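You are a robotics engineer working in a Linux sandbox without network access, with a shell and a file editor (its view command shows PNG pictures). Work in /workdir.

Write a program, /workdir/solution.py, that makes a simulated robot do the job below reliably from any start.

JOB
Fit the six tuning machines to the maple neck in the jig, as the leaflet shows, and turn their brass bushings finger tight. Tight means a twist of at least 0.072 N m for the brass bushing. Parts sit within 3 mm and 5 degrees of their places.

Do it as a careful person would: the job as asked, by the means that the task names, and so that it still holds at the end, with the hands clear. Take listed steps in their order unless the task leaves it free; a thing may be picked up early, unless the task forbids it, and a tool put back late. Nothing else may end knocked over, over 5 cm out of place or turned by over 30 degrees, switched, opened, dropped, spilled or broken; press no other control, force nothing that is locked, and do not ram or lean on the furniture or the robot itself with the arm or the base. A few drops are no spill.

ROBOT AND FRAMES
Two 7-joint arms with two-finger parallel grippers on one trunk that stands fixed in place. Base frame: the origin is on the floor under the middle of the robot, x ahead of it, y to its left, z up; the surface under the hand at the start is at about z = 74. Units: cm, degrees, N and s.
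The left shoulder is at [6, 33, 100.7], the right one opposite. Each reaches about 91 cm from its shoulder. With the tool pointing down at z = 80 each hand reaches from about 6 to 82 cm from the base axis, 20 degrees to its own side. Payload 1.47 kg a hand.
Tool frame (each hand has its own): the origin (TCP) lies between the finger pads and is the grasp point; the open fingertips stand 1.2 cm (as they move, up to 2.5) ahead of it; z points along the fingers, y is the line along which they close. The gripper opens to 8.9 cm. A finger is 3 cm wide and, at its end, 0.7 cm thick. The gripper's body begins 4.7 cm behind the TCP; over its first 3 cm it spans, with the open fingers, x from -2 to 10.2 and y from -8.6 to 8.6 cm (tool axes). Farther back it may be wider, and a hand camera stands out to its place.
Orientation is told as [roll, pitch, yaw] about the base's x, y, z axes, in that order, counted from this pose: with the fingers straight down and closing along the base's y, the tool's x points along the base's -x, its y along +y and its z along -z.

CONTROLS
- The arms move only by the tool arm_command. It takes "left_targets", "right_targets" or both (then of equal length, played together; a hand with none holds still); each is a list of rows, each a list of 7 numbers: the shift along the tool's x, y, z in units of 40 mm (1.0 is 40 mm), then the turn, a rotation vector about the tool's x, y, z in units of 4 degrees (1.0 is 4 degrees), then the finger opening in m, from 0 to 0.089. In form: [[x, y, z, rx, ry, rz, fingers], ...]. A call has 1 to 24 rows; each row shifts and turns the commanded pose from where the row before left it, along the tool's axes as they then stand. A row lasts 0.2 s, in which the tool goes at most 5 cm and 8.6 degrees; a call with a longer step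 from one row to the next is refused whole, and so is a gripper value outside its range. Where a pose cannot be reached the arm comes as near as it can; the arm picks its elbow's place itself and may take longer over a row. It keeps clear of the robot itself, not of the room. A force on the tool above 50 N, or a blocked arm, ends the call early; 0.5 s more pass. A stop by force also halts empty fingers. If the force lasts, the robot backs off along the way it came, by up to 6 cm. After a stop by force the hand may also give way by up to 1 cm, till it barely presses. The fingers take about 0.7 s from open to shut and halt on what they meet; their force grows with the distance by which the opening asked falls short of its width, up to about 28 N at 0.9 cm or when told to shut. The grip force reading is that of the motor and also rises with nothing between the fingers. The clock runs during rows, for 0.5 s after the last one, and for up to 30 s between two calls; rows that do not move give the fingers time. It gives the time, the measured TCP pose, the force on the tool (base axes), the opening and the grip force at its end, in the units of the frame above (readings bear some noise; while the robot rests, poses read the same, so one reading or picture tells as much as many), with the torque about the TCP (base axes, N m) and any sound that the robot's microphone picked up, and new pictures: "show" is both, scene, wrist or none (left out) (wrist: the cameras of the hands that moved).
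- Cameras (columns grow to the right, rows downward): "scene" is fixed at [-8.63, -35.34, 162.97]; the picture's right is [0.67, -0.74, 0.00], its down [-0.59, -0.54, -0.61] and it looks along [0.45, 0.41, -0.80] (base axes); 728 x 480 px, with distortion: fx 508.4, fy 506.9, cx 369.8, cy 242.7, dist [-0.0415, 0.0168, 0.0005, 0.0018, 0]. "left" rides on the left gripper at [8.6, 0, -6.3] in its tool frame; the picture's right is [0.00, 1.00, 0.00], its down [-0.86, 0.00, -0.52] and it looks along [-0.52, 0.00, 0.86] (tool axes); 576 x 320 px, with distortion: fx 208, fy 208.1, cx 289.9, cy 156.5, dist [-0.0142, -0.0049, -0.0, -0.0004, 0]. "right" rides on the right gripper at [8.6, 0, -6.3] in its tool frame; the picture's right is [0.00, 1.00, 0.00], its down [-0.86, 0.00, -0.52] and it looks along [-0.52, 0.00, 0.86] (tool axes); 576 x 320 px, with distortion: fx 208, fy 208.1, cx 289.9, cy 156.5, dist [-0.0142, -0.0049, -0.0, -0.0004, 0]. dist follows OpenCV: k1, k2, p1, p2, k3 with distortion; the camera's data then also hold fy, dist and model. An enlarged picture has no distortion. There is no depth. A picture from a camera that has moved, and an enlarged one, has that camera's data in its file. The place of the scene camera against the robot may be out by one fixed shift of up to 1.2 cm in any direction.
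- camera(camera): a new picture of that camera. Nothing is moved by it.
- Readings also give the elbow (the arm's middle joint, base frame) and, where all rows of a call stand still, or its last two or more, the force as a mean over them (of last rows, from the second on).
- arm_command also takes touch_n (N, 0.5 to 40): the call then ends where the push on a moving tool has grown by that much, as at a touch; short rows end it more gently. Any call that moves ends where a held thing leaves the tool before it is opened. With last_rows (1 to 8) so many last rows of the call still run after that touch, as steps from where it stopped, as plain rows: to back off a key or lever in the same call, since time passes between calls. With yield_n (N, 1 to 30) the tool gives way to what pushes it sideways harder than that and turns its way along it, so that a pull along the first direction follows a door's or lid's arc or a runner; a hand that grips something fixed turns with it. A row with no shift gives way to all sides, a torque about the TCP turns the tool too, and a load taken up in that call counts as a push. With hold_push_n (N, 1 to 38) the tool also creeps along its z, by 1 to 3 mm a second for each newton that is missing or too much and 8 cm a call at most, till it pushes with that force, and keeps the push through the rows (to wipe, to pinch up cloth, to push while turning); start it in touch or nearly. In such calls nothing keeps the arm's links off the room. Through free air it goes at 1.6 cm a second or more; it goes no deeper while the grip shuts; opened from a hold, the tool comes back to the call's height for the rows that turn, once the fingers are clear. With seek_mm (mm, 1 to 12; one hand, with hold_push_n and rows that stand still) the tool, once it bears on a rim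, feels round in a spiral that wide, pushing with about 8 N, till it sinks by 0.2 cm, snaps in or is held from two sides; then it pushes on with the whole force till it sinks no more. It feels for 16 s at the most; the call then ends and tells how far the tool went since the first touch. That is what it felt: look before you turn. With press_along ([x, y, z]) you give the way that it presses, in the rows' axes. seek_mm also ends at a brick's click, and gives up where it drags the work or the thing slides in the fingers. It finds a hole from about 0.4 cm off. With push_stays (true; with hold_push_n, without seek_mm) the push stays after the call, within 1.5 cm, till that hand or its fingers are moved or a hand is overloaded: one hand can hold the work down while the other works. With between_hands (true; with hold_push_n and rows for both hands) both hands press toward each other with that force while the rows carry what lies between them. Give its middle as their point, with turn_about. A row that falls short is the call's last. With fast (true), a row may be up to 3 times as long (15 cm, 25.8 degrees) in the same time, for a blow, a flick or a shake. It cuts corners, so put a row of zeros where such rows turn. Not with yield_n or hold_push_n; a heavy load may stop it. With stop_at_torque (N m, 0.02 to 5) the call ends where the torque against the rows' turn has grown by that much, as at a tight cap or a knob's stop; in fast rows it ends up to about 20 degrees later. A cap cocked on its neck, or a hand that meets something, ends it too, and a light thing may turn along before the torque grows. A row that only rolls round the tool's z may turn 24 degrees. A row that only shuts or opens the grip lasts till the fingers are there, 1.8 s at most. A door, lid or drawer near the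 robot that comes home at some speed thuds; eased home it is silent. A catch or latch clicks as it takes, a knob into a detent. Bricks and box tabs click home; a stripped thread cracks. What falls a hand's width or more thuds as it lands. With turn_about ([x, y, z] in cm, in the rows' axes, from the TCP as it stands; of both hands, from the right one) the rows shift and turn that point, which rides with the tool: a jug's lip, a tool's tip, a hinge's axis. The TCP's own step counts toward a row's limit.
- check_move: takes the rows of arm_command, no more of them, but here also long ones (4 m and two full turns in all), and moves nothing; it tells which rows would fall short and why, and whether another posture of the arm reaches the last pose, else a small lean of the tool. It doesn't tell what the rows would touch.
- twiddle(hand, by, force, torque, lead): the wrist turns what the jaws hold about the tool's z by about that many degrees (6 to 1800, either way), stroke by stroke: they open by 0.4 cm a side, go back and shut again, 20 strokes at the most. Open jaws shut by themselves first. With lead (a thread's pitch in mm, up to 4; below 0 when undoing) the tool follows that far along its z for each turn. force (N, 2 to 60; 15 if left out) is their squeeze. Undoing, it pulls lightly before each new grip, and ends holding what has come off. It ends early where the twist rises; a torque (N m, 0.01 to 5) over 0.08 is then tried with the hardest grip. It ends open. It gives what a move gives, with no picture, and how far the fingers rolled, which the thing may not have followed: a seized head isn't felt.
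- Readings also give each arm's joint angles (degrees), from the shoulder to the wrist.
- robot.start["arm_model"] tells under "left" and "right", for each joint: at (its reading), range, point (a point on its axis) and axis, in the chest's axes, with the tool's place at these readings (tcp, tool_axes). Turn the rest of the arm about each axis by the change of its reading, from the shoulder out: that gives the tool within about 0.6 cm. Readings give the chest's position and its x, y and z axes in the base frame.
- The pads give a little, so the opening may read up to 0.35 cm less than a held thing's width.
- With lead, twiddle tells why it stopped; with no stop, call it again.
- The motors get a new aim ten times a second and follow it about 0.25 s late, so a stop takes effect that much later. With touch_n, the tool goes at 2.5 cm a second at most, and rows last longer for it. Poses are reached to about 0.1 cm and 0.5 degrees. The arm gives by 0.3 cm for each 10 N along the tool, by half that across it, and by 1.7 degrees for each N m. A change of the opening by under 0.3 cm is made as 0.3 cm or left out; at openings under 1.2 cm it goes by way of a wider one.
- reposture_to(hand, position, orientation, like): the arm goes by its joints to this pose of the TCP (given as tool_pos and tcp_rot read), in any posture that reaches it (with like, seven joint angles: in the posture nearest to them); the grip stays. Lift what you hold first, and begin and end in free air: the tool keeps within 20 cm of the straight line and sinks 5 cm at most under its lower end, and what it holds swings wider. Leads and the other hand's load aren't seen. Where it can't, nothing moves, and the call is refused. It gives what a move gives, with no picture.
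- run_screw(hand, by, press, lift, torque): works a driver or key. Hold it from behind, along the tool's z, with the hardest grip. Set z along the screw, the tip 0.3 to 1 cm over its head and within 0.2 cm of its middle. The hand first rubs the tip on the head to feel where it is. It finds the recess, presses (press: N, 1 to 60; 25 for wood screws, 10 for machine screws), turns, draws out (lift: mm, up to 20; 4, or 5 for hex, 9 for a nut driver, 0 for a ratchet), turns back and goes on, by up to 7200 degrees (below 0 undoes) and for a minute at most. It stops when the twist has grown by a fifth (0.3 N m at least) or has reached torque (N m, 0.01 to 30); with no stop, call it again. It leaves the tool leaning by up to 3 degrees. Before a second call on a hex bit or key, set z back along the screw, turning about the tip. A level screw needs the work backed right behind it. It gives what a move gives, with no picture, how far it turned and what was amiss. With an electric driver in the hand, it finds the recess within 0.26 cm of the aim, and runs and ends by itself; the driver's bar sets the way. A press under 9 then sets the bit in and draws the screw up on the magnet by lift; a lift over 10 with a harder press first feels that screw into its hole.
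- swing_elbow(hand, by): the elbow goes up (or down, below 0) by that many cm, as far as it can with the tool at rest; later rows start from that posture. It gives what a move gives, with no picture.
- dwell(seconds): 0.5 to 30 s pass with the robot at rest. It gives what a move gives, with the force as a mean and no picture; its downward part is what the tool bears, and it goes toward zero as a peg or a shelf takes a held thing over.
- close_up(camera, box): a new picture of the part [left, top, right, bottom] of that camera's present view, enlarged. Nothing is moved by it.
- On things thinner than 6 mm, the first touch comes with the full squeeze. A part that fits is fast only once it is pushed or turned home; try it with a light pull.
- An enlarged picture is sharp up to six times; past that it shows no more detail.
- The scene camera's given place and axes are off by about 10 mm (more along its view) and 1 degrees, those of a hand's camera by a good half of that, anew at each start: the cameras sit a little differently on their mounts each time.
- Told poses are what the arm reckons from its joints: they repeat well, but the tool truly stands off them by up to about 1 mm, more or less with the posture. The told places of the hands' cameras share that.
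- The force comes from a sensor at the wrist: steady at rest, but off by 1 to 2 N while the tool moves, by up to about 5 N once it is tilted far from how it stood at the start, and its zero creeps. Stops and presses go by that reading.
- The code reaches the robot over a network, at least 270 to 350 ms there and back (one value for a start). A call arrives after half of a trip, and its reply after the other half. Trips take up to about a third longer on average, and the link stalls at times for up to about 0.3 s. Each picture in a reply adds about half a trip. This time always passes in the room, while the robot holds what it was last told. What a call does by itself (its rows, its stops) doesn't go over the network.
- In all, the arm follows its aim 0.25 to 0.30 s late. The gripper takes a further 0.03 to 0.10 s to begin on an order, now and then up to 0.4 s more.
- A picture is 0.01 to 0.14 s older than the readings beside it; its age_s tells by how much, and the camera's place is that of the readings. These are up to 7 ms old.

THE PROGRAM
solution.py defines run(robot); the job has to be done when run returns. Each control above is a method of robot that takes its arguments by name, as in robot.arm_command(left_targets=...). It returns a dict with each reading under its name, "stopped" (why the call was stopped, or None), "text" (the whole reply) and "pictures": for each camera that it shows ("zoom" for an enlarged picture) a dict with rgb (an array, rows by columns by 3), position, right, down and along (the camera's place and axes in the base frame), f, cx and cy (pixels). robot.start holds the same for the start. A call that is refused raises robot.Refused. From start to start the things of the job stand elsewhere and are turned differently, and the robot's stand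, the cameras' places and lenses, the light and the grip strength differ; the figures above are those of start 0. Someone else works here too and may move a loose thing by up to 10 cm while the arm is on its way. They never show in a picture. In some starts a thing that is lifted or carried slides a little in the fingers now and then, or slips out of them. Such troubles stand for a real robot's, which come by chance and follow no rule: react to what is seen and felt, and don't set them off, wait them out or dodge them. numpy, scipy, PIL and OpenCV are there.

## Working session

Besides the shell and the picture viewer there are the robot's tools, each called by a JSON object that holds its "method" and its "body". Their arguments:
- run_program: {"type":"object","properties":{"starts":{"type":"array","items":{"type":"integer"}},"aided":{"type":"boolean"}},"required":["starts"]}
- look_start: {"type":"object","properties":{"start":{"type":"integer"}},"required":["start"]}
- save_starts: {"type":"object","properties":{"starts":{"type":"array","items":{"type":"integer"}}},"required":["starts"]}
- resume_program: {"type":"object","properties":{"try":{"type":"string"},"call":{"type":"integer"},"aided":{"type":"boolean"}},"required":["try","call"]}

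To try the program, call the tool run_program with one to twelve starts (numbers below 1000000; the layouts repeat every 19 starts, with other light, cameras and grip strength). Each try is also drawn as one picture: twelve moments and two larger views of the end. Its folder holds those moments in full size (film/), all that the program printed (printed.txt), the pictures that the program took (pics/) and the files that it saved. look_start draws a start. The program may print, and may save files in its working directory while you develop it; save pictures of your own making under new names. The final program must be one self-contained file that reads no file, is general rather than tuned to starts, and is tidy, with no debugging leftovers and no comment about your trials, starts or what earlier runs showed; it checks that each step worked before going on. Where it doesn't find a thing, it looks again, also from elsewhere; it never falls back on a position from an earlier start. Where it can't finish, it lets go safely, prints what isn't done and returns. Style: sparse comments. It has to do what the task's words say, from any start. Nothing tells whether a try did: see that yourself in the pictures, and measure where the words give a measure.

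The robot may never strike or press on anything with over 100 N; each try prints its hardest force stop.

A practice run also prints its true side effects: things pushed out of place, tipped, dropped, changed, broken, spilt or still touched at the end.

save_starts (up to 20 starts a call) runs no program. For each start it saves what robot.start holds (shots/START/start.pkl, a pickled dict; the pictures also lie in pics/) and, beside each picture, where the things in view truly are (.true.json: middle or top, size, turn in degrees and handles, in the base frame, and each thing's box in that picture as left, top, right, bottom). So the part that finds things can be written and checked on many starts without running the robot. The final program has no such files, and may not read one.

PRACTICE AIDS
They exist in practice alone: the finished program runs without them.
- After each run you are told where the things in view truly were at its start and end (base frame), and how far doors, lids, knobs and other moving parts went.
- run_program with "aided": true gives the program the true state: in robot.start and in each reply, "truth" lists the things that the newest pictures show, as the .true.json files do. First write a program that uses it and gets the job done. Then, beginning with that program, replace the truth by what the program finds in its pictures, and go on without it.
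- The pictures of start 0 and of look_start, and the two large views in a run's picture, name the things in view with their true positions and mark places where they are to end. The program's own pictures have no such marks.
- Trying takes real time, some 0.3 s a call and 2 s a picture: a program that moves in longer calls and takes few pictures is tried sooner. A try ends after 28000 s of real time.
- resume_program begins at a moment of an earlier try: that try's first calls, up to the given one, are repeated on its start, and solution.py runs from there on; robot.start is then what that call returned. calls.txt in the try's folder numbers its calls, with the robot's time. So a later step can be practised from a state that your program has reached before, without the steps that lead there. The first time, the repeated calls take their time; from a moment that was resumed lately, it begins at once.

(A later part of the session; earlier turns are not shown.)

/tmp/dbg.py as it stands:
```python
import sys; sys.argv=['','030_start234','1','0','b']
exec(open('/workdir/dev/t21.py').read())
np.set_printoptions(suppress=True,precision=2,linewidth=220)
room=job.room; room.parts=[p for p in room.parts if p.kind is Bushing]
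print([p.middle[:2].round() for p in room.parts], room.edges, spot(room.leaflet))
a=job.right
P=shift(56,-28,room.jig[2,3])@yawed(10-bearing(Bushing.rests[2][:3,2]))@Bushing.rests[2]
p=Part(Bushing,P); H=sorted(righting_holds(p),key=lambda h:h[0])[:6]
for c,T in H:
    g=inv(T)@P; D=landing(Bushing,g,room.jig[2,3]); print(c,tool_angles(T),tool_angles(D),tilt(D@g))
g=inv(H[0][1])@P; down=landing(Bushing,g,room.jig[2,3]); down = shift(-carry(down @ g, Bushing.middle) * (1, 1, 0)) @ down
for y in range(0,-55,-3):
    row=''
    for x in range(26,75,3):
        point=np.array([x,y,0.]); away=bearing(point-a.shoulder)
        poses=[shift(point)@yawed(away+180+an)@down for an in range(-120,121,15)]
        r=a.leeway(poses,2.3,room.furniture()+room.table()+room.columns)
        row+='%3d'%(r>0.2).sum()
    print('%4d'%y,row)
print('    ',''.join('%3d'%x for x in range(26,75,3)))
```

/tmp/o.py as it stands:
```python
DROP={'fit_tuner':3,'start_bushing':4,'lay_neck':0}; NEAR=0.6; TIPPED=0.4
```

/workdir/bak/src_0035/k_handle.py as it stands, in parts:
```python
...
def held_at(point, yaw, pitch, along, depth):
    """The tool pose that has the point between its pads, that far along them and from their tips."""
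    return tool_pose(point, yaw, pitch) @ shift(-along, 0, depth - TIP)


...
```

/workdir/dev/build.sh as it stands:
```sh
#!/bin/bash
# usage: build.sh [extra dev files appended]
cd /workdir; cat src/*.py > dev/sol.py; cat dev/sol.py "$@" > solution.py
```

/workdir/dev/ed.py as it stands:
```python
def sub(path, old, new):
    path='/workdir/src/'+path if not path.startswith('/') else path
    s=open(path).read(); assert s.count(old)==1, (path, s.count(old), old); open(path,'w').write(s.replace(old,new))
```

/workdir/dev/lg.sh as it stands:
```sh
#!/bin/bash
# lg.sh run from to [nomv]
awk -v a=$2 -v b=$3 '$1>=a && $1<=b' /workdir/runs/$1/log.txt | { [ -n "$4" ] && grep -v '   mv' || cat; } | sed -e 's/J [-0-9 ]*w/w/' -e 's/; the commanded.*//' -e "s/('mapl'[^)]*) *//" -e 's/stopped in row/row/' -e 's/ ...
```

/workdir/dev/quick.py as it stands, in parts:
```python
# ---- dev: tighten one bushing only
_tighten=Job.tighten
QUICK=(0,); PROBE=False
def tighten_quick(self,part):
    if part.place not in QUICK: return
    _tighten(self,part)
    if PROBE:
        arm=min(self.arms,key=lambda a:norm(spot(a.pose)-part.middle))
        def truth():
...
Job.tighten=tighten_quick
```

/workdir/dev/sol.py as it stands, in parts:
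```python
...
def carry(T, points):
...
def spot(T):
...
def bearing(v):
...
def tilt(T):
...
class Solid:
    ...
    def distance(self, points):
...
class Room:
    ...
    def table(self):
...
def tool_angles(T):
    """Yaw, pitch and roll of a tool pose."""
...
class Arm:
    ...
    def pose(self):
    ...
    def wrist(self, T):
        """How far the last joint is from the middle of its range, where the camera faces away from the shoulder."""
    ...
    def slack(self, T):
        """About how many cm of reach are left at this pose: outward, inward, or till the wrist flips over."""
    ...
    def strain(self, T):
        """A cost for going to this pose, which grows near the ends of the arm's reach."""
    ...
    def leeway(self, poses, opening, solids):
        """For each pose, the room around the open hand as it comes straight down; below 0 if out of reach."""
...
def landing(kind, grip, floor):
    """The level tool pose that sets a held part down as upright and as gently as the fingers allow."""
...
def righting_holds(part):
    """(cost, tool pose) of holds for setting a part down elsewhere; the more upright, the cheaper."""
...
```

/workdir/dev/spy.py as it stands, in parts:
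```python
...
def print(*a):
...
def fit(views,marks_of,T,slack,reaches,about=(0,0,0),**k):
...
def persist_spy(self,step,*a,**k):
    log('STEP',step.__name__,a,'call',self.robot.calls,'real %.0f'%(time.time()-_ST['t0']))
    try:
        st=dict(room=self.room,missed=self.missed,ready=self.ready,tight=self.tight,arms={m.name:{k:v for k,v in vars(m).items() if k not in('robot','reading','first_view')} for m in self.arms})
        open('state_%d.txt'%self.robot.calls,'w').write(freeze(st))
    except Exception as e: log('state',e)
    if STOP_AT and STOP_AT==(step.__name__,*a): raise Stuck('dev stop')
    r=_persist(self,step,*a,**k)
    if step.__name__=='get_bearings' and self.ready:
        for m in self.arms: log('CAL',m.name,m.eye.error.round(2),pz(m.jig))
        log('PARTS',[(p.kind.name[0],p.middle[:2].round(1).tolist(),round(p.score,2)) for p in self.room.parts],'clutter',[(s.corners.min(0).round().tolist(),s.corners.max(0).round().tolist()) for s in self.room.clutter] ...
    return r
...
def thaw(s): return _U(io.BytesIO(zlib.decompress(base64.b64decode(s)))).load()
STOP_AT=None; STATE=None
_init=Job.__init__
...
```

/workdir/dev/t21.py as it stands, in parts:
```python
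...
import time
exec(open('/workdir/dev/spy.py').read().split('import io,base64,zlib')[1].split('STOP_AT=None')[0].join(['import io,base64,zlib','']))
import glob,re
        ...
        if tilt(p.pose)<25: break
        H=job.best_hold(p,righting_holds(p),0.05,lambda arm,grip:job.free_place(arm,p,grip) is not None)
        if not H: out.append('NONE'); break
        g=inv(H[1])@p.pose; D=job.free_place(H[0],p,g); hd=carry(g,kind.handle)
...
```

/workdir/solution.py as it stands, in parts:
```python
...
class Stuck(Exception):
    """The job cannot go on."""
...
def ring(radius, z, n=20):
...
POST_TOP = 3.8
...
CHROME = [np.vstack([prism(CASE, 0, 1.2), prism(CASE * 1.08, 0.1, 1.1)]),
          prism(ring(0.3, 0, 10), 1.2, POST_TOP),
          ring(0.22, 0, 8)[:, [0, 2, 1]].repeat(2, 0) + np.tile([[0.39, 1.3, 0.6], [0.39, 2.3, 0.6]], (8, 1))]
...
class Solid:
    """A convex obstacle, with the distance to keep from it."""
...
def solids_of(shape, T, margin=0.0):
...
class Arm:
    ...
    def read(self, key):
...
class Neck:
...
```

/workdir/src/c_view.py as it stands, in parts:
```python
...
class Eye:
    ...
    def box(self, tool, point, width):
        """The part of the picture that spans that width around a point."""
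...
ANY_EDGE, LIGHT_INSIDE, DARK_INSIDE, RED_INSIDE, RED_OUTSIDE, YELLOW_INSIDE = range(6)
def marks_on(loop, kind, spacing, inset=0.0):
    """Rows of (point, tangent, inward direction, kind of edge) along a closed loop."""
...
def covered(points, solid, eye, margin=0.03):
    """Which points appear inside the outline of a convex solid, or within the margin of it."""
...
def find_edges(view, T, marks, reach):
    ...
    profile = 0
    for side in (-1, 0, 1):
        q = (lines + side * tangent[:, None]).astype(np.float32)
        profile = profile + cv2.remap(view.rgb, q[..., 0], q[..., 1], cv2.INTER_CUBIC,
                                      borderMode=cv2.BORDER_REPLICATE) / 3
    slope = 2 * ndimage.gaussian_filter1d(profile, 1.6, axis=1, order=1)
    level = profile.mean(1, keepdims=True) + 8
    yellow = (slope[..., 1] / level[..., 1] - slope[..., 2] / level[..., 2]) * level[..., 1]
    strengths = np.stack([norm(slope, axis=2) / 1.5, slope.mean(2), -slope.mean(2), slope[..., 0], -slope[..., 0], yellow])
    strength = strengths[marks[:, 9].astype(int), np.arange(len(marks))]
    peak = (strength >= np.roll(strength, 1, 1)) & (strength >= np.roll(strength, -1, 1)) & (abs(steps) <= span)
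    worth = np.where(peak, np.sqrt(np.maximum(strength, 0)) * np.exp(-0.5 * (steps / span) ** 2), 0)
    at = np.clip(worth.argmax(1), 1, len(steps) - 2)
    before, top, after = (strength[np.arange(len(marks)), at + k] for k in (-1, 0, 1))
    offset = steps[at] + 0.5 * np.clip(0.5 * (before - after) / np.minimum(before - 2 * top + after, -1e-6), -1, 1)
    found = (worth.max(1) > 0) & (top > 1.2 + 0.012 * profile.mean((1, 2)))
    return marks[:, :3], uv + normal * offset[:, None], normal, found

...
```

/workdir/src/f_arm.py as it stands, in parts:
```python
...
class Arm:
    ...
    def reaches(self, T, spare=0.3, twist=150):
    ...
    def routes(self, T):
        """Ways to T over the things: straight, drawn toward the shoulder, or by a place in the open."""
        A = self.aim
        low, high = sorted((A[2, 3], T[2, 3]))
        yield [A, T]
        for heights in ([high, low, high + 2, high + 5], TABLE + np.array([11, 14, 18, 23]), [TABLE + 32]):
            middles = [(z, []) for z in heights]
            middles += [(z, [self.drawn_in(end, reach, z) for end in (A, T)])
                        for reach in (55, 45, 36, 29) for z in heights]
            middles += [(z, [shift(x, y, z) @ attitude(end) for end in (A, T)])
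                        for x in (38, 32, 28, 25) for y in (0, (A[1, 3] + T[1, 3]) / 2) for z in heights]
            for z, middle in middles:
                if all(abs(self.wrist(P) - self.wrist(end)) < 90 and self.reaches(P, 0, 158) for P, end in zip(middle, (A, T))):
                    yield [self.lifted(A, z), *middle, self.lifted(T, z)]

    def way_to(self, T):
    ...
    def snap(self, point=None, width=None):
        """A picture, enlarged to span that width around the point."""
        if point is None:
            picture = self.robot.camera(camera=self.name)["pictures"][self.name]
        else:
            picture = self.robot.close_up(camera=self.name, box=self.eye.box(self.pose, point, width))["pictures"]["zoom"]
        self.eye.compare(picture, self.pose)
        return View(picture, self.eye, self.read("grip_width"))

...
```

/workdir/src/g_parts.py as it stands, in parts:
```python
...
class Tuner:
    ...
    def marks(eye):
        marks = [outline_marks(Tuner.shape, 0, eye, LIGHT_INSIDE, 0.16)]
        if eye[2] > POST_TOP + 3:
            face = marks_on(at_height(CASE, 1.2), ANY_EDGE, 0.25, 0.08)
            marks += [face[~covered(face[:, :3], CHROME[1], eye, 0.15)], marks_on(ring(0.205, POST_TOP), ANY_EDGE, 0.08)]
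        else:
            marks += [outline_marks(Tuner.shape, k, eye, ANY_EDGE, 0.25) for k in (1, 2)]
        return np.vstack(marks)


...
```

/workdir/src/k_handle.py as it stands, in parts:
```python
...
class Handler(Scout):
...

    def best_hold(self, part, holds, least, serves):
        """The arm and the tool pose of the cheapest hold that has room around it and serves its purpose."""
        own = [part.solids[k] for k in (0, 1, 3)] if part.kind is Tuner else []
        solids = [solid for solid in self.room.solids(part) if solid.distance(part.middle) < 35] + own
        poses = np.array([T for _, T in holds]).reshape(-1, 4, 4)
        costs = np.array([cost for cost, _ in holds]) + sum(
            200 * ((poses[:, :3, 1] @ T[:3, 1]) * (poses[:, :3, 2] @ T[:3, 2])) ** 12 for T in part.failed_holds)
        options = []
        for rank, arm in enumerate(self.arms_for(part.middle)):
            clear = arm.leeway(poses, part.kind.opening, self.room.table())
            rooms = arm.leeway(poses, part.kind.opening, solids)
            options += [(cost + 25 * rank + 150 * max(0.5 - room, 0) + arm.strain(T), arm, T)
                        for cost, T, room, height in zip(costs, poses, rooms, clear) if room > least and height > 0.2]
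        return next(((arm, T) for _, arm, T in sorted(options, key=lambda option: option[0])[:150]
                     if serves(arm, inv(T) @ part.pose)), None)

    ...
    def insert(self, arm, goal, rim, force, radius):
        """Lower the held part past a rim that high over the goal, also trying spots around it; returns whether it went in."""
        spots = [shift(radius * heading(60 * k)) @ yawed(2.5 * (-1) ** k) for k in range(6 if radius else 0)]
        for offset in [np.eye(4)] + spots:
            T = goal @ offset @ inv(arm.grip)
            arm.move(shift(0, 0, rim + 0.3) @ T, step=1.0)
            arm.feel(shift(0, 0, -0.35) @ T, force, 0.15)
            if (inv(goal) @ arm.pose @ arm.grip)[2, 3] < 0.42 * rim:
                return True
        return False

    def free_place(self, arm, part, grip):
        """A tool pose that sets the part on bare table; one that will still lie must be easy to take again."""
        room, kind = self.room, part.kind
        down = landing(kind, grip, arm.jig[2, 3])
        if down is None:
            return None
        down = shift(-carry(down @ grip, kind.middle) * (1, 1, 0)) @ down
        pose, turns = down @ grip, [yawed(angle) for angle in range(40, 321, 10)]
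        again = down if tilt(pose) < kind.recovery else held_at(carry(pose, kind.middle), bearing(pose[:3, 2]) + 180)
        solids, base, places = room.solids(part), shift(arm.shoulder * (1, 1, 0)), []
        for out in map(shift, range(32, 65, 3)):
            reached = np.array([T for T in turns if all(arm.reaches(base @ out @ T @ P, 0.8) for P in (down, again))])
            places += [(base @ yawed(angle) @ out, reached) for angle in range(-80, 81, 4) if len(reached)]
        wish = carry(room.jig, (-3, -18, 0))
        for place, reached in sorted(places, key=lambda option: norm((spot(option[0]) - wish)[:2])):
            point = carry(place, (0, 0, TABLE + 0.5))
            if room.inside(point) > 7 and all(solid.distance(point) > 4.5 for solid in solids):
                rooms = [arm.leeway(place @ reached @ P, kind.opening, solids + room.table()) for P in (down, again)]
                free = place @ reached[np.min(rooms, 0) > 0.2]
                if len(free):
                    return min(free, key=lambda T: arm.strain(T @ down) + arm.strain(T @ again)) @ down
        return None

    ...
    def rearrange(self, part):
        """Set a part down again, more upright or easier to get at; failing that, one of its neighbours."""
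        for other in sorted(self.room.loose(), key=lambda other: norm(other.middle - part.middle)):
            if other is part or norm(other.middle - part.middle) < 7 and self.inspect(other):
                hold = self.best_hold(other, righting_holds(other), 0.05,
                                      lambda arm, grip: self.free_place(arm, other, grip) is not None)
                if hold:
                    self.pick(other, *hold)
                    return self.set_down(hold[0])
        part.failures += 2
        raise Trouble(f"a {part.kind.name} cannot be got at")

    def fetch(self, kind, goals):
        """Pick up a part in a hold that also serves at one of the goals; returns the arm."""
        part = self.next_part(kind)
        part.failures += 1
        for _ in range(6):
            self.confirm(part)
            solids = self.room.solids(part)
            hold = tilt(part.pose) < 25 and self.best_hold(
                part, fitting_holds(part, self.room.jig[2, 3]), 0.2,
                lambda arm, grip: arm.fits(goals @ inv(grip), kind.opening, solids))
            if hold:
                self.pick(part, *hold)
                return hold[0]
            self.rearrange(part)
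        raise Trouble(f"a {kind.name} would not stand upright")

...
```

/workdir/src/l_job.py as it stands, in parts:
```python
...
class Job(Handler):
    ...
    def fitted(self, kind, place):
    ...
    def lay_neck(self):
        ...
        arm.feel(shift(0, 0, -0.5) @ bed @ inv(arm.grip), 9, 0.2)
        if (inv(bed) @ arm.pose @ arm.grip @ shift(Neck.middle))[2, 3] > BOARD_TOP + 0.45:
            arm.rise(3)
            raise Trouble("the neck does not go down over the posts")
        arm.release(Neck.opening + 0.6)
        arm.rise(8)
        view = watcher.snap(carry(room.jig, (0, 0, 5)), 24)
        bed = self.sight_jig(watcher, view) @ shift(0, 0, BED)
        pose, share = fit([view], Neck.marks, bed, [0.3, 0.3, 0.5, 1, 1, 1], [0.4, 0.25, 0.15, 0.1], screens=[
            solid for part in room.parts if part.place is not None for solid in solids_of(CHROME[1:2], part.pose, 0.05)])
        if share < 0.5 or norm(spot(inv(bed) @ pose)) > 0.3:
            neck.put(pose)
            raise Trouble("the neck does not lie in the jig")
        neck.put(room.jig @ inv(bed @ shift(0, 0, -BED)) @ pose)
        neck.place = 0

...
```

```bash
cd /workdir && sed -e "s|        if not H: out.append('NONE'); break|        if not H: out.append('NONE'); break\n        if k==4 and tilt(p.pose)<120: break|" -e "s|    print(\*out,'%.0fs'.*|    print(*out,flush=True)\n    if k==4 and tilt(p.pose)<120: break\n    job.room.parts=keep|" dev/t21.py > /tmp/dbg.py && cat >> /tmp/dbg.py <<'E'
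np.set_printoptions(suppress=True,precision=2,linewidth=220)
room=job.room
print(p.pose, spot(room.leaflet),[q.middle[:2].round() for q in room.parts])
H=sorted(righting_holds(p),key=lambda h:h[0])
solids=[s for s in room.solids(p) if s.distance(p.middle)<35]; own=[p.solids[k] for k in (0,1,3)]
for c,T in H[:40]:
    g=inv(T)@p.pose; D=landing(p.kind,g,0); a=job.right
    print('%.0f'%c,tool_angles(T).round(),carry(g,p.kind.handle),'land %.0f t%.0f'%(tool_angles(D)[1],tilt(D@g)),'%.2f %.2f own %.2f sl%.1f u%.0f st%.0f'%(a.leeway([T],1.8,room.table())[0],a.leeway([T],1.8,solids)[0],a.leeway([T],1.8,own)[0],a.slack(T),a.wrist(T),a.strain(T)))
E
python /tmp/dbg.py 028_start197 2 24 t | tail -48
```

```text
t [ 56. -10.] 90 (r -0.50 0>56 t34 @54,-8) 0
t [ 45. -11.] 90 (r -0.50 0>56 t34 @49,-6) 0
t [ 57. -14.] 90 (l -0.50 0>56 t34 @34,-24) 0
t [57. -4.] 90 (r key -15>-22 t90 @54,-10) 90 (r -0.50 10>10 t90 @53,-6) 90 (r -0.50 10>10 t90 @53,-6) 90 (r -0.50 10>10 t90 @53,-6) 90
[[ 0.    0.74  0.67 51.03]
 [-0.   -0.67  0.74 -8.13]
 [ 1.   -0.    0.   74.99]
 [ 0.    0.    0.    1.  ]] [57.9  21.21 74.02] [array([ 39., -21.]), array([ 46., -17.]), array([ 28., -15.]), array([ 62., -17.]), array([ 55., -16.]), array([52., -1.]), array([66.,  1.]), array([47., -9.]), array([42., -1.]), array([53.,  3.]), array([50.,  3.]), array([40., 23.]), array([53., -8.])]
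3 [-132.  -30.    0.] [0.95 0.   1.86] land 56 t4 0.35 -1.00 own -1.00 sl5.0 u12 st0
5 [48. 55. -0.] [-0.95  0.    1.86] land -34 t1 -1.00 -1.00 own -1.00 sl-5.6 u-166 st70
5 [48. 55. -0.] [-1.38  0.    1.27] land -34 t1 -1.00 -1.00 own -1.00 sl-4.9 u-165 st65
6 [-132.  -10.    0.] [0.   0.   1.86] land 56 t24 0.29 -1.00 own 0.16 sl12.2 u14 st0
6 [-132.  -10.    0.] [0.74 0.   1.75] land 56 t24 0.31 -1.00 own -1.00 sl12.0 u14 st0
6 [-132.  -10.    0.] [0.5  0.   1.86] land 56 t24 0.38 -1.00 own -1.00 sl12.1 u14 st0
6 [-132.  -10.    0.] [1.24 0.   1.75] land 56 t24 0.40 -1.00 own -1.00 sl12.0 u14 st0
7 [-132.  -20.    0.] [0.95 0.   1.86] land 56 t14 0.39 -1.00 own -1.00 sl9.7 u13 st0
7 [-132.    0.    0.] [-0.    0.    1.66] land 56 t34 0.34 -1.00 own 0.25 sl8.4 u18 st0
7 [-132.  -30.    0.] [1.6 0.  1.5] land 48 t12 0.37 -1.00 own -1.00 sl5.8 u12 st0
7 [48. 48.  0.] [-0.95  0.    1.86] land -34 t8 -1.00 -1.00 own -1.00 sl-2.8 u-166 st53
8 [-132.    0.    0.] [-0.5   0.    1.66] land 56 t34 0.34 -1.00 own 0.75 sl8.5 u18 st0
8 [-132.    0.    0.] [0.5  0.   1.66] land 56 t34 0.34 0.22 own -1.00 sl8.3 u18 st0
8 [48. 48.  0.] [-1.45 -0.    1.32] land -34 t8 -1.00 -1.00 own -1.00 sl-2.1 u-166 st48
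10 [-132.    0.    0.] [-0.    0.    1.86] land 56 t34 0.54 -1.00 own 0.25 sl8.5 u18 st0
10 [-132.    0.    0.] [0.75 0.   1.88] land 56 t34 0.56 0.48 own -1.00 sl8.3 u18 st0
10 [-132.    0.    0.] [-0.5   0.    1.86] land 56 t34 0.54 -1.00 own 0.75 sl8.6 u18 st0
10 [-132.    0.    0.] [0.5  0.   1.86] land 56 t34 0.54 0.31 own -1.00 sl8.3 u18 st0
10 [-132.    0.    0.] [0.25 0.   1.88] land 56 t34 0.56 0.16 own -1.00 sl8.4 u18 st0
10 [-132.    0.    0.] [1.25 0.   1.88] land 56 t34 0.56 0.80 own -1.00 sl8.1 u18 st0
10 [-132.  -20.    0.] [1.65 0.   1.62] land 50 t20 0.41 -1.00 own -1.00 sl10.4 u13 st0
10 [48. 40. -0.] [-0.95  0.    1.86] land -34 t16 -1.00 -1.00 own -1.00 sl0.6 u-167 st33
11 [-132.  -30.    0.] [1.25 0.   1.66] land 56 t4 0.33 -1.00 own -1.00 sl5.4 u12 st0
11 [48. 40. -0.] [-1.52 -0.    1.4 ] land -34 t16 -1.00 -1.00 own -1.00 sl1.3 u-168 st29
11 [-132.  -10.    0.] [0.95 0.   1.86] land 56 t24 0.45 -1.00 own -1.00 sl12.0 u14 st0
12 [-132.    0.    0.] [-0.95  0.    1.66] land 56 t34 0.34 -1.00 own 1.20 sl8.7 u18 st0
12 [-132.    0.    0.] [0.95 0.   1.66] land 56 t34 0.34 0.51 own -1.00 sl8.1 u18 st0
12 [48. 55. -0.] [-1.25  0.    1.66] land -34 t1 -1.00 -1.00 own -1.00 sl-5.3 u-165 st68
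13 [-132.  -30.    0.] [1.25 0.   1.86] land 56 t4 0.50 -1.00 own -1.00 sl5.3 u12 st0
14 [48. 30.  0.] [-0.95  0.    1.86] land -34 t26 -1.00 -1.00 own -1.00 sl5.0 u-168 st22
14 [-132.  -20.    0.] [1.25 0.   1.66] land 56 t14 0.30 -1.00 own -1.00 sl10.0 u13 st0
14 [48. 30.  0.] [-1.6  0.   1.5] land -34 t26 -1.00 -1.00 own -1.00 sl5.8 u-168 st22
14 [-132.    0.    0.] [-0.95  0.    1.86] land 56 t34 0.54 -1.00 own 1.20 sl8.7 u18 st0
14 [-132.    0.    0.] [0.95 0.   1.86] land 56 t34 0.54 0.60 own -1.00 sl8.2 u18 st0
15 [48. 55. -0.] [-1.25  0.    1.86] land -34 t1 -1.00 -1.00 own -1.00 sl-5.5 u-165 st68
15 [-132.    0.    0.] [-0.2   0.    1.88] land 56 t34 0.56 -1.00 own 0.45 sl8.5 u18 st0
15 [48. 48.  0.] [-1.25  0.    1.66] land -34 t8 -1.00 -1.00 own -1.00 sl-2.5 u-166 st51
15 [48. 55. -0.] [-1.68  0.    1.27] land -34 t1 -1.00 -1.00 own -1.00 sl-4.7 u-165 st64
15 [-132.  -10.    0.] [1.69 0.   1.75] land 48 t32 0.47 -1.00 own -1.00 sl11.9 u15 st0
17 [-132.  -20.    0.] [1.25 0.   1.86] land 56 t14 0.49 -1.00 own -1.00 sl9.9 u13 st0
```

```bash
cd /workdir && python - <<'E'
import sys; sys.path.insert(0,'dev')
from ed import sub
sub('k_handle.py','''        again = down if tilt(pose) < kind.recovery else held_at(carry(pose, kind.middle), bearing(pose[:3, 2]) + 180)
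''','''        again = held_at(carry(pose, kind.handle), bearing(pose[:3, 2]) + 180, 0, -1.5)
        again = down if tilt(pose) < kind.recovery else again
''')
E
dev/build.sh
(timeout 280 python dev/t21.py 030_start214 3 30 tb > /tmp/a.txt 2>&1 &) ; timeout 280 python dev/t21.py 028_start197 2 24 t | tail -4;  timeout 200 python dev/t21.py 028_start208 2 24 tb; cat /tmp/a.txt
```

```text
t [ 57. -14.] 90 (l -0.50 0>56 t34 @34,-24) 0 1s
t [57. -4.] 90 (r key -15>-22 t90 @55,-10) 90 (r -0.50 0>56 t34 @54,-8) 0 2s
t [56. -3.] 90 (r -0.50 0>56 t34 @54,-8) 0 1s
t [53. -9.] 141 (r -1.25 0>50 t91 @47,-9) 141 (r -1.25 0>50 t91 @47,-9) 141 (r -1.25 0>50 t91 @47,-9) 141 (r -1.25 0>50 t91 @47,-9) 141 (r -1.25 0>50 t91 @47,-9) 141 (r -1.25 0>50 t91 @47,-9) 5s
028_start208 [48. -2. 74.]
t [ 52. -16.] 105 (r -0.53 0>14 t91 @43,-18) 90 (r -0.50 -10>56 t24 @54,-16) 0 2s
t [ 52. -19.] 105 (r 0.53 0>-16 t89 @43,-18) 90 (r -0.50 -10>56 t24 @56,-23) 0 2s
b [ 32. -23.] 180 (r -0.95 0>56 t124 @58,-23) 109 (r -0.95 0>38 t71 @46,-16) 68 (r -0.95 0>56 t12 @59,-23) 0 4s
t [ 64. -33.] 90 (r -0.50 0>56 t34 @60,-26) 0 1s
t [ 62. -13.] 90 (r key -15>-22 t90 @42,-22) 90 (r -0.50 0>56 t34 @60,-26) 0 2s
t [ 53. -22.] 90 (r -0.50 0>56 t34 @56,-22) 0 1s
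t [ 42. -19.] 90 (l -0.50 0>56 t34 @45,-17) 0 1s
t [ 47. -15.] 90 (r -0.50 0>56 t34 @54,-16) 0 1s
t [ 41. -38.] 105 (r 0.53 0>-16 t89 @43,-18) 90 (r -0.50 0>56 t34 @63,-25) 0 2s
t [ 52. -16.] 105 (r -0.53 0>14 t91 @43,-18) 90 (r -0.50 -10>56 t24 @54,-16) 0 2s
b [ 34. -29.] 68 (l -0.95 0>56 t12 @43,-17) 0 1s
t [ 55. -21.] 90 (r -0.50 0>56 t34 @56,-22) 0 1s
b [ 32. -25.] 90 (r 0.50 0>-18 t72 @42,-20) 68 (r -0.95 0>56 t12 @59,-23) 0 3s
t [ 39. -11.] 141 (r -1.25 0>50 t91 @51,-18) 141 (r -1.25 0>50 t91 @51,-18) 141 (r -1.25 0>50 t91 @51,-18) 141 (r -1.25 0>50 t91 @51,-18) 141 (r -1.25 0>50 t91 @51,-18) 141 (r -1.25 0>50 t91 @51,-18) 4s
t [ 71. -21.] 90 (r key 0>-6 t90 @42,-22) 90 (r -0.50 0>56 t34 @60,-26) 0 2s
t [ 43. -18.] 90 (r -0.50 -10>56 t24 @54,-16) 0 1s
t [ 53. -39.] 90 (r -0.50 0>56 t34 @60,-26) 0 1s
t [ 68. -13.] 90 NONE 1s
t [ 71. -18.] 105 (r -0.53 0>16 t89 @43,-18) 90 (r -0.50 -10>56 t24 @63,-25) 0 1s
t [ 57. -25.] 90 (r -0.50 0>56 t34 @56,-22) 0 1s
t [ 54. -36.] 90 (r key 0>6 t90 @40,-22) 90 (r -0.50 0>56 t34 @60,-26) 0 2s
t [ 60. -35.] 90 (r -0.50 -10>56 t24 @57,-33) 0 1s
t [ 53. -24.] 90 (r -0.50 0>56 t34 @56,-22) 0 1s
t [ 58. -26.] 105 (r 0.53 0>-16 t89 @43,-18) 90 (r -0.50 -10>56 t24 @56,-23) 0 2s
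030_start214 [48.  3. 74.]
b [39. -3.] 90 (r 0.95 0>-14 t84 @46,-15) 68 (r -0.95 0>56 t12 @55,-12) 0 3s
t [ 34. -36.] 102 (r 0.52 0>-12 t90 @49,-23) 90 (r -0.50 -10>56 t24 @55,-19) 0 2s
t [ 48. -10.] 65 (r -0.50 -10>54 t1 @56,-20) 0 2s
b [48. -8.] 68 (r -0.95 0>56 t12 @55,-12) 0 2s
t [ 47. -18.] 90 (r -0.20 0>56 t34 @55,-19) 0 1s
b [ 40. -19.] 68 (r 0.50 0>-4 t72 @46,-15) 68 (r -0.95 0>56 t12 @55,-12) 0 4s
t [55. -9.] 105 NONE 0s
b [ 44. -33.] 109 (r -0.95 0>38 t71 @46,-16) 68 (r -0.95 0>56 t12 @55,-12) 0 3s
t [ 48. -19.] 105 (r 0.53 0>-16 t89 @48,-23) 90 (r -0.50 0>56 t34 @55,-19) 0 1s
t [ 39. -20.] 104 (r key 0>56 t98 @58,-22) 90 (r -0.20 0>56 t34 @55,-19) 0 1s
b [ 31. -27.] 109 (r -0.95 0>38 t71 @46,-16) 68 (r -0.95 0>56 t12 @55,-12) 0 4s
t [ 34. -28.] 90 (r -0.50 -10>56 t24 @55,-19) 0 1s
t [ 51. -40.] 105 (r -0.53 0>16 t89 @50,-20) 90 (r -0.50 -10>56 t24 @55,-19) 0 1s
t [ 37. -44.] 90 (r -0.50 0>56 t34 @55,-19) 0 1s
t [ 27. -36.] 105 (l 0.53 0>-16 t89 @57,39) 90 (l -0.00 0>56 t34 @57,41) 0 1s
b [ 41. -14.] 68 (l -0.95 0>56 t12 @47,-14) 0 2s
b [ 38. -19.] 109 (r 0.95 -30>6 t73 @45,-16) 68 (r -0.95 0>56 t12 @55,-12) 0 4s
b [ 45. -23.] 68 (r -0.95 0>56 t12 @55,-12) 0 2s
b [53. -5.] 68 (r -0.95 0>56 t12 @55,-12) 0 1s
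t [ 40. -34.] 105 (r 0.53 0>-14 t91 @48,-23) 90 (r -0.50 0>56 t34 @55,-19) 0 1s
t [ 47. -12.] 102 (r 0.22 0>-12 t90 @50,-19) 90 (r -0.50 -10>56 t24 @53,-12) 0 2s
b [ 44. -23.] 68 (r -0.95 0>56 t12 @55,-12) 0 2s
t [ 41. -15.] 105 (r 0.53 0>-16 t89 @48,-23) 90 (r -0.50 -10>56 t24 @55,-19) 0 2s
t [ 31. -27.] 105 (r 0.53 0>-16 t89 @48,-23) 90 (r -0.50 -10>56 t24 @55,-19) 0 2s
b [ 27. -28.] 180 (r -0.95 0>56 t124 @55,-12) 103 (r 0.50 -20>8 t75 @46,-16) 68 (r -0.95 0>56 t12 @55,-12) 0 6s
b [ 43. -16.] 68 (r -0.95 0>56 t12 @55,-12) 0 2s
t [ 46. -33.] 90 (r -0.50 0>56 t34 @55,-19) 0 1s
t [ 44. -36.] 104 (r key 0>56 t98 @58,-22) 90 (r -0.20 0>56 t34 @55,-19) 0 1s
b [28. -9.] 68 (l -1.25 0>56 t12 @47,-14) 0 2s
b [ 29. -28.] 90 (r 0.50 -10>-20 t80 @46,-15) 68 (r -0.95 0>56 t12 @55,-12) 0 4s
```

```bash
cd /workdir && python - <<'E'
import sys; sys.path.insert(0,'dev')
from ed import sub
sub('k_handle.py','def best_hold(self, part, holds, least, serves):','def best_hold(self, part, holds, least, other_arm, serves):')
sub('k_handle.py','cost + 25 * rank +','cost + other_arm * rank +')
sub('k_handle.py','righting_holds(other), 0.05,','righting_holds(other), 0.05, 250,')
sub('k_handle.py','self.room.jig[2, 3]), 0.2,','self.room.jig[2, 3]), 0.2, 25,')
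sub('/workdir/dev/t21.py','0.05,lambda','0.05,250,lambda')
sub('/workdir/dev/spy.py',"    if STOP_AT and","    if time.time()-_ST['t0']>LIMIT: raise Stuck('dev time limit')\n    if STOP_AT and")
sub('/workdir/dev/spy.py',"STOP_AT=None; STATE=None","STOP_AT=None; STATE=None; LIMIT=1500")
E
echo "DROP={'fit_tuner':1,'start_bushing':4,'lay_neck':1}; NEAR=1.0; TIPPED=0.0" > /tmp/o.py && dev/build.sh dev/spy.py dev/quick.py dev/drop.py /tmp/o.py && python -m py_compile solution.py
```

```text
(no output)
```

{"method": "run_program", "body": {"starts": [211,218], "aided": true}}

```text
start 211: the program ran to its end; ended at 1557 s after 716 calls; force stops 0; side effects: none; picture: runs/031_start211/film.png
truly, at the start (base frame, cm): maple neck middle [36.6, 26.5, 75.4], turned -94.0 degrees; tuning machine middle [51.0, -10.6, 75.9], turned 14.0 degrees; tuning machine middle [53.7, -2.2, 75.9], turned 138.0 degrees; tuning machine middle [49.9, -24.6, 75.9], turned -47.0 degrees; tuning machine middle [67.0, -8.9, 75.9], turned 16.0 degrees; tuning machine middle [37.1, -27.3, 75.9], turned 98.0 degrees; tuning machine middle [43.1, -10.5, 75.9], turned -131.0 degrees; brass bushing middle [30.4, -24.2, 74.7], turned 126.0 degrees; brass bushing middle [37.4, -5.5, 75.7], turned -46.0 degrees; brass bushing middle [26.9, 14.7, 74.7], turned -63.0 degrees; brass bushing middle [38.7, -21.5, 74.7], turned -87.0 degrees; brass bushing middle [26.0, 9.5, 74.7], turned -59.0 degrees; brass bushing middle [44.1, -25.7, 74.7], turned -63.0 degrees; small peg board middle [34.1, -11.3, 74.9], turned -86.0 degrees; leaflet middle [69.1, 17.9, 87.3], turned -91.0 degrees
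truly, at the end (base frame, cm): maple neck middle [48.5, 29.6, 79.0], turned -90.0 degrees; tuning machine middle [52.1, 8.0, 78.3], turned -89.0 degrees; tuning machine middle [52.1, 11.7, 78.3], turned -91.0 degrees; tuning machine middle [44.9, 8.4, 78.3], turned 90.0 degrees; tuning machine middle [44.9, 12.2, 78.3], turned 90.0 degrees; tuning machine middle [44.9, 4.6, 78.3], turned 90.0 degrees; tuning machine middle [52.1, 4.1, 78.3], turned -89.0 degrees; brass bushing middle [46.4, 8.2, 79.5], turned -90.0 degrees; brass bushing middle [50.6, 12.0, 78.9], turned 17.0 degrees; brass bushing middle [50.6, 8.2, 79.5], turned -89.0 degrees; brass bushing middle [46.4, 4.3, 79.5], turned -45.0 degrees; brass bushing middle [46.4, 12.0, 79.5], turned 90.0 degrees; brass bushing middle [50.6, 4.4, 79.5], turned -28.0 degrees; small peg board middle [34.0, -11.3, 74.9], turned -86.0 degrees
224 dev drop; trying again
304 a tuning machine is not where it was; trying again
638 dev drop; trying again
733 dev drop; trying again
1002 dev drop; trying again
1078 dev drop; trying again
1165 dev drop; trying again
clock 1557 real 1535

start 218: the program ran to its end; ended at 1274 s after 644 calls; force stops 0; side effects: none; picture: runs/031_start218/film.png
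truly, at the start (base frame, cm): maple neck middle [27.6, 31.8, 75.4], turned -92.0 degrees; tuning machine middle [38.2, -11.0, 75.9], turned 173.0 degrees; tuning machine middle [36.1, -23.3, 75.9], turned 179.0 degrees; tuning machine middle [42.8, -21.4, 75.9], turned 32.0 degrees; tuning machine middle [42.8, 0.1, 75.9], turned 78.0 degrees; tuning machine middle [49.8, -9.0, 75.9], turned 84.0 degrees; tuning machine middle [50.4, 3.6, 75.9], turned -128.0 degrees; brass bushing middle [36.2, 30.1, 74.7], turned -81.0 degrees; brass bushing middle [66.4, -1.9, 74.7], turned -155.0 degrees; brass bushing middle [56.1, -9.7, 74.7], turned 85.0 degrees; brass bushing middle [52.1, -13.5, 74.7], turned -47.0 degrees; brass bushing middle [36.2, 0.4, 74.7], turned 124.0 degrees; brass bushing middle [42.8, -8.5, 74.7], turned 107.0 degrees; leaflet middle [64.5, 23.0, 87.3], turned -90.0 degrees; small peg board middle [28.5, -6.0, 74.9], turned -90.0 degrees
truly, at the end (base frame, cm): maple neck middle [43.5, 34.6, 79.0], turned -90.0 degrees; tuning machine middle [39.9, 17.2, 78.3], turned 89.0 degrees; tuning machine middle [39.9, 9.6, 78.3], turned 89.0 degrees; tuning machine middle [39.9, 13.4, 78.3], turned 90.0 degrees; tuning machine middle [47.1, 13.0, 78.3], turned -88.0 degrees; tuning machine middle [47.1, 9.1, 78.3], turned -89.0 degrees; tuning machine middle [47.1, 16.7, 78.3], turned -92.0 degrees; brass bushing middle [45.6, 17.0, 78.9], turned -140.0 degrees; brass bushing middle [45.6, 9.4, 79.5], turned -135.0 degrees; brass bushing middle [45.6, 13.2, 79.5], turned 102.0 degrees; brass bushing middle [41.4, 13.1, 79.5], turned -27.0 degrees; brass bushing middle [41.4, 17.0, 79.5], turned 178.0 degrees; brass bushing middle [41.4, 9.4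, 79.5], turned 75.0 degrees
255 dev drop; trying again
549 dev drop; trying again
565 the neck has moved; trying again
667 dev drop; trying again
839 dev drop; trying again
950 dev drop; trying again
1014 dev drop; trying again
clock 1274 real 1209
```

```bash
cd /workdir && for r in 031_start211 031_start218; do echo == $r; dev/lg.sh $r 200 1600 nomv | grep -E "STEP|identify|DROP|PRINT" | cut -c1-120; done
```

```text
== 031_start211
 200 identify tuning machine [35, 36] 0.99 [54.88 -1.34 74.01] y138.1 t0.7 foot 74.00
 224 DROP tuning machine [52.9 4.9 84.4] from jig [ 4.4 -3.2]
 224 PRINT dev drop; trying again
 229 STEP fit_tuner (0,) call 106 real 147
 259 identify tuning machine [40, 41] 0.98 [52.39 3.32 77.02] y155.4 t0.3 foot 77.01
 267 identify tuning machine [42, 43] 0.90 [52.34 3.33 77.02] y155.9 t0.8 foot 77.01
 296 STEP fit_tuner (1,) call 137 real 197
 304 identify tuning machine [48, 49] 0.16 [52.63 1.89 65.7 ] y-88.2 t9.1 foot 65.53
 304 PRINT a tuning machine is not where it was; trying again
 323 STEP fit_tuner (1,) call 143 real 227
 364 identify tuning machine [54, 55] 0.31 [33.78 13.55 76.98] y29.6 t95.7 foot 75.78
 396 identify tuning machine [56, 57] 0.31 [38.3 23.48 75.36] y29.6 t66.4 foot 74.29
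 427 identify tuning machine [58, 59] 0.95 [ 51.06 -12.16 74.01] y14.0 t0.7 foot 74.00
 454 STEP fit_tuner (2,) call 186 real 335
 461 identify tuning machine [64, 65] 0.99 [42.11 -9.46 74.02] y-130.8 t0.6 foot 74.00
 487 STEP fit_tuner (3,) call 206 real 361
 495 identify tuning machine [70, 71] 0.99 [ 67.14 -10.48 73.99] y15.7 t0.6 foot 73.98
 528 STEP fit_tuner (4,) call 227 real 395
 536 identify tuning machine [76, 77] 0.97 [ 48.61 -25.48 74. ] y-47.1 t0.3 foot 73.99
 565 STEP fit_tuner (5,) call 247 real 427
 573 identify tuning machine [82, 83] 0.99 [ 38.55 -27.35 74.03] y98.0 t0.7 foot 74.02
 599 STEP lay_neck () call 267 real 459
 638 DROP neck [36.7 28.4 85.4] from jig [-11.8 20.3]
 638 PRINT dev drop; trying again
 640 STEP lay_neck () call 287 real 486
 702 STEP fit_bushing (0,) call 319 real 546
 718 identify bushing [106, 107] 0.97 [37.38 -5.57 75.01] y43.6 t0.5 foot 75.01
 733 DROP bushing [47.7 8. 85.4] from jig [-0.8 -0.1]
 733 PRINT dev drop; trying again
 734 STEP fit_bushing (0,) call 336 real 577
 743 identify bushing [110, 111] 0.86 [43.7 3.68 77.83] y-4.8 t98.7 foot 76.91
 754 identify bushing [112, 113] 0.89 [43.7 3.66 77.86] y-5.0 t99.3 foot 76.93
 785 identify bushing [115, 116] 0.97 [45.19 -7.97 74.85] y44.6 t99.1 foot 73.93
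 817 identify bushing [118, 119] 1.00 [45.08 -7.92 74.44] y83.9 t71.4 foot 73.97
 854 identify bushing [121, 122] 1.00 [51.1 -5.09 73.99] y0.0 t0.4 foot 73.99
 978 STEP fit_bushing (1,) call 441 real 911
 986 identify bushing [127, 128] 0.99 [26.06 9.37 73.94] y91.1 t0.3 foot 73.94
1002 DROP bushing [45.7 8.3 84.7] from jig [-2.8 0.2]
1002 PRINT dev drop; trying again
1006 STEP fit_bushing (1,) call 457 real 936
1017 identify bushing [131, 132] 0.75 [38.55 8.93 74.42] y97.0 t70.8 foot 73.96
1033 identify bushing [133, 134] 0.97 [26.92 14.69 74.03] y143.8 t0.5 foot 74.02
1054 STEP fit_bushing (2,) call 479 real 990
1062 identify bushing [137, 138] 0.98 [ 38.6 -21.55 74.02] y125.3 t0.7 foot 74.01
1078 DROP bushing [46.6 -4.4 83.5] from jig [ -1.9 -12.5]
1078 PRINT dev drop; trying again
1082 STEP fit_bushing (2,) call 495 real 1015
1111 identify bushing [143, 144] 0.91 [ 38.71 -11.48 74.78] y163.4 t92.9 foot 73.95
1120 identify bushing [145, 146] 1.00 [ 44.03 -25.79 74. ] y86.5 t0.2 foot 74.00
1142 STEP fit_bushing (3,) call 524 real 1078
1149 identify bushing [149, 150] 0.99 [ 30.38 -24.22 73.98] y36.5 t0.3 foot 73.98
1165 DROP bushing [44.4 7.5 84.1] from jig [-4.1 -0.6]
1165 PRINT dev drop; trying again
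1169 STEP fit_bushing (3,) call 540 real 1102
1190 identify bushing [154, 155] 0.85 [44.08 -0.93 74.39] y-76.8 t72.0 foot 73.91
1201 identify bushing [156, 157] 0.91 [38.57 8.93 74.43] y97.6 t71.9 foot 73.96
1234 identify bushing [159, 160] 0.98 [44.89 -8.01 74.42] y79.4 t71.4 foot 73.95
1270 identify bushing [162, 163] 0.98 [51.2 -5.14 74.02] y43.4 t0.4 foot 74.02
1292 STEP fit_bushing (4,) call 594 real 1233
1298 identify bushing [166, 167] 0.85 [44.08 -0.93 74.4 ] y-77.1 t71.6 foot 73.93
1335 identify bushing [169, 170] 0.98 [45.7 -8.74 74.86] y150.5 t98.2 foot 73.94
1371 identify bushing [172, 173] 0.96 [46.16 -9.1 74.37] y-170.0 t71.2 foot 73.91
1405 identify bushing [175, 176] 0.98 [51.13 -5.11 74. ] y105.3 t0.5 foot 73.99
1426 STEP fit_bushing (5,) call 656 real 1394
1433 identify bushing [179, 180] 0.86 [ 38.71 -11.53 74.77] y163.2 t93.1 foot 73.94
1464 identify bushing [182, 183] 0.97 [45.13 -8.34 74.76] y130.9 t94.2 foot 73.92
1496 identify bushing [185, 186] 0.96 [45.79 -9.03 74.37] y-174.1 t71.0 foot 73.91
1530 identify bushing [188, 189] 0.99 [51.16 -5.12 73.97] y149.9 t0.5 foot 73.96
== 031_start218
 239 identify tuning machine [38, 39] 0.99 [ 45.63 -13.92 74.09] y-145.8 t0.2 foot 74.09
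 255 DROP tuning machine [45.6 9.8 85.4] from jig [ 2.1 -3.4]
 255 PRINT dev drop; trying again
 257 STEP fit_tuner (0,) call 115 real 179
 289 identify tuning machine [45, 46] 0.95 [45.34 4.38 74.02] y-122.7 t0.5 foot 74.01
 297 identify tuning machine [47, 48] 0.95 [45.37 4.39 74.08] y-122.6 t0.4 foot 74.08
 322 STEP fit_tuner (1,) call 148 real 227
 330 identify tuning machine [53, 54] 0.93 [44.12 -0.45 74.05] y77.8 t0.1 foot 74.05
 357 STEP fit_tuner (2,) call 168 real 253
 363 identify tuning machine [59, 60] 0.94 [51.25 -9.35 74.06] y83.5 t0.4 foot 74.05
 393 STEP fit_tuner (3,) call 188 real 277
 399 identify tuning machine [65, 66] 0.99 [38.59 -9.58 74.06] y172.5 t0.5 foot 74.05
 422 STEP fit_tuner (4,) call 208 real 297
 434 identify tuning machine [71, 72] 0.83 [ 43.38 -22.76 74.08] y31.9 t0.1 foot 74.08
 482 STEP fit_tuner (5,) call 242 real 338
 489 identify tuning machine [78, 79] 0.97 [ 36.38 -21.85 74.07] y178.8 t0.2 foot 74.07
 514 STEP lay_neck () call 262 real 364
 549 DROP neck [34.4 35.9 87.5] from jig [-9.1 22.8]
 549 PRINT dev drop; trying again
 550 STEP lay_neck () call 282 real 390
 565 PRINT the neck has moved; trying again
 565 STEP lay_neck () call 289 real 404
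 636 STEP fit_bushing (0,) call 327 real 463
 651 identify bushing [105, 106] 0.89 [36.24 0.38 74.05] y-146.8 t0.5 foot 74.04
 667 DROP bushing [42.1 10.8 84.7] from jig [-1.4 -2.4]
 667 PRINT dev drop; trying again
 670 STEP fit_bushing (0,) call 346 real 488
 679 identify bushing [109, 110] 0.88 [38.76 4.47 74.35] y125.5 t70.9 foot 73.89
 695 identify bushing [111, 112] 0.94 [36.19 30.12 74.04] y8.5 t1.2 foot 74.03
 810 STEP fit_bushing (1,) call 407 real 718
 825 identify bushing [117, 118] 0.91 [42.71 -8.51 74.08] y135.7 t1.5 foot 74.07
 839 DROP bushing [44.7 5.9 84.8] from jig [ 1.2 -7.3]
 839 PRINT dev drop; trying again
 843 STEP fit_bushing (1,) call 426 real 745
 861 identify bushing [122, 123] 0.96 [43.96 -0.86 74.45] y-70.3 t71.1 foot 73.98
 870 identify bushing [124, 125] 0.98 [56.12 -9.65 74.06] y-5.1 t0.5 foot 74.05
 890 STEP fit_bushing (2,) call 451 real 794
 897 identify bushing [128, 129] 0.81 [66.28 -1.98 74.01] y49.9 t4.6 foot 73.97
 936 identify bushing [131, 132] 0.88 [41.59 -7.11 74.03] y-165.7 t0.3 foot 74.02
 950 DROP bushing [45.1 7. 84.2] from jig [ 1.6 -6.1]
 950 PRINT dev drop; trying again
 953 STEP fit_bushing (2,) call 482 real 862
 962 identify bushing [135, 136] 0.92 [43.63 1.47 74.03] y-165.8 t0.5 foot 74.03
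 970 identify bushing [137, 138] 0.91 [43.61 1.47 74.05] y-165.2 t0.7 foot 74.04
 992 STEP fit_bushing (3,) call 504 real 898
 999 identify bushing [141, 142] 0.95 [ 52.05 -13.47 74.03] y102.7 t0.7 foot 74.02
1014 DROP bushing [43.8 9.9 84.7] from jig [ 0.3 -3.2]
1014 PRINT dev drop; trying again
1017 STEP fit_bushing (3,) call 520 real 926
1028 identify bushing [145, 146] 0.36 [47.62 4.84 76.9 ] y51.1 t19.1 foot 76.77
1071 identify bushing [150, 151] 0.88 [38.81 4.43 74.38] y127.6 t70.9 foot 73.93
1106 identify bushing [153, 154] 0.88 [41.78 -7.54 74.83] y165.7 t94.6 foot 73.97
1134 identify bushing [156, 157] 0.92 [41.41 -8.1 74.42] y174.8 t70.5 foot 73.97
1163 identify bushing [159, 160] 0.97 [49.06 -2.07 74.05] y8.9 t1.3 foot 74.04
1184 STEP fit_bushing (4,) call 597 real 1106
1190 identify bushing [163, 164] 0.83 [45.64 4.62 74.03] y-122.3 t2.5 foot 74.01
1212 STEP fit_bushing (5,) call 613 real 1141
1218 identify bushing [167, 168] 0.93 [44.01 -0.9 74.44] y-95.8 t71.8 foot 73.97
1251 identify bushing [170, 171] 0.97 [46.75 0.87 74.05] y94.6 t0.5 foot 74.04
```

```bash
cd /workdir && cp -r src bak/src_0700 && dev/build.sh && awk 'length>120{print FILENAME": "FNR": "length}' src/*.py; python -m pyflakes solution.py 2>&1 | head; python - <<'E'
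import re,collections
s=open('/workdir/solution.py').read()
names=set(re.findall(r'^\s*def (\w+)',s,re.M))|set(n for l in re.findall(r'^([A-Z_, ]+) =',s,re.M) for n in re.findall(r'\w+',l))
print([n for n in names if len(re.findall(r'\b'+n+r'\b',s))<2])
E
wc solution.py
```

```text
src/c_view.py: 232: 123
src/f_arm.py: 162: 128
src/f_arm.py: 290: 122
src/g_parts.py: 58: 121
src/k_handle.py: 119: 126
src/l_job.py: 172: 121
python3.13: No module named pyflakes
[]
 1981 11618 93551 solution.py
```

```bash
cd /workdir && python - <<'E'
import sys; sys.path.insert(0,'dev')
from ed import sub
sub('c_view.py','''    strengths = np.stack([norm(slope, axis=2) / 1.5, slope.mean(2), -slope.mean(2), slope[..., 0], -slope[..., 0], yellow])
''','''    light, red = slope.mean(2), slope[..., 0]
    strengths = np.stack([norm(slope, axis=2) / 1.5, light, -light, red, -red, yellow])
''')
sub('f_arm.py','''                if all(abs(self.wrist(P) - self.wrist(end)) < 90 and self.reaches(P, 0, 158) for P, end in zip(middle, (A, T))):
''','''                if all(abs(self.wrist(P) - self.wrist(end)) < 90 and self.reaches(P, 0, 158)
                       for P, end in zip(middle, (A, T))):
''')
sub('f_arm.py','''            picture = self.robot.close_up(camera=self.name, box=self.eye.box(self.pose, point, width))["pictures"]["zoom"]
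''','''            box = self.eye.box(self.pose, point, width)
            picture = self.robot.close_up(camera=self.name, box=box)["pictures"]["zoom"]
''')
sub('g_parts.py','''            marks += [face[~covered(face[:, :3], CHROME[1], eye, 0.15)], marks_on(ring(0.205, POST_TOP), ANY_EDGE, 0.08)]
''','''            marks += [face[~covered(face[:, :3], CHROME[1], eye, 0.15)],
                      marks_on(ring(0.205, POST_TOP), ANY_EDGE, 0.08)]
''')
sub('k_handle.py','''"""Lower the held part past a rim that high over the goal, also trying spots around it; returns whether it went in."""''','''"""Lower the held part past a rim that high over the goal, or near it; returns whether it went in."""''')
sub('l_job.py','''        pose, share = fit([view], Neck.marks, bed, [0.3, 0.3, 0.5, 1, 1, 1], [0.4, 0.25, 0.15, 0.1], screens=[
            solid for part in room.parts if part.place is not None for solid in solids_of(CHROME[1:2], part.pose, 0.05)])
''','''        posts = [Solid(carry(part.pose, CHROME[1]), 0.05) for part in room.fitted(Tuner)]
        pose, share = fit([view], Neck.marks, bed, [0.3, 0.3, 0.5, 1, 1, 1], [0.4, 0.25, 0.15, 0.1], screens=posts)
''')
E
echo "LIMIT=2400" > /tmp/o.py; dev/build.sh dev/spy.py /tmp/o.py && python -m py_compile solution.py && awk 'length>120{print FILENAME": "FNR": "length}' src/*.py
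```

```text
(no output)
```

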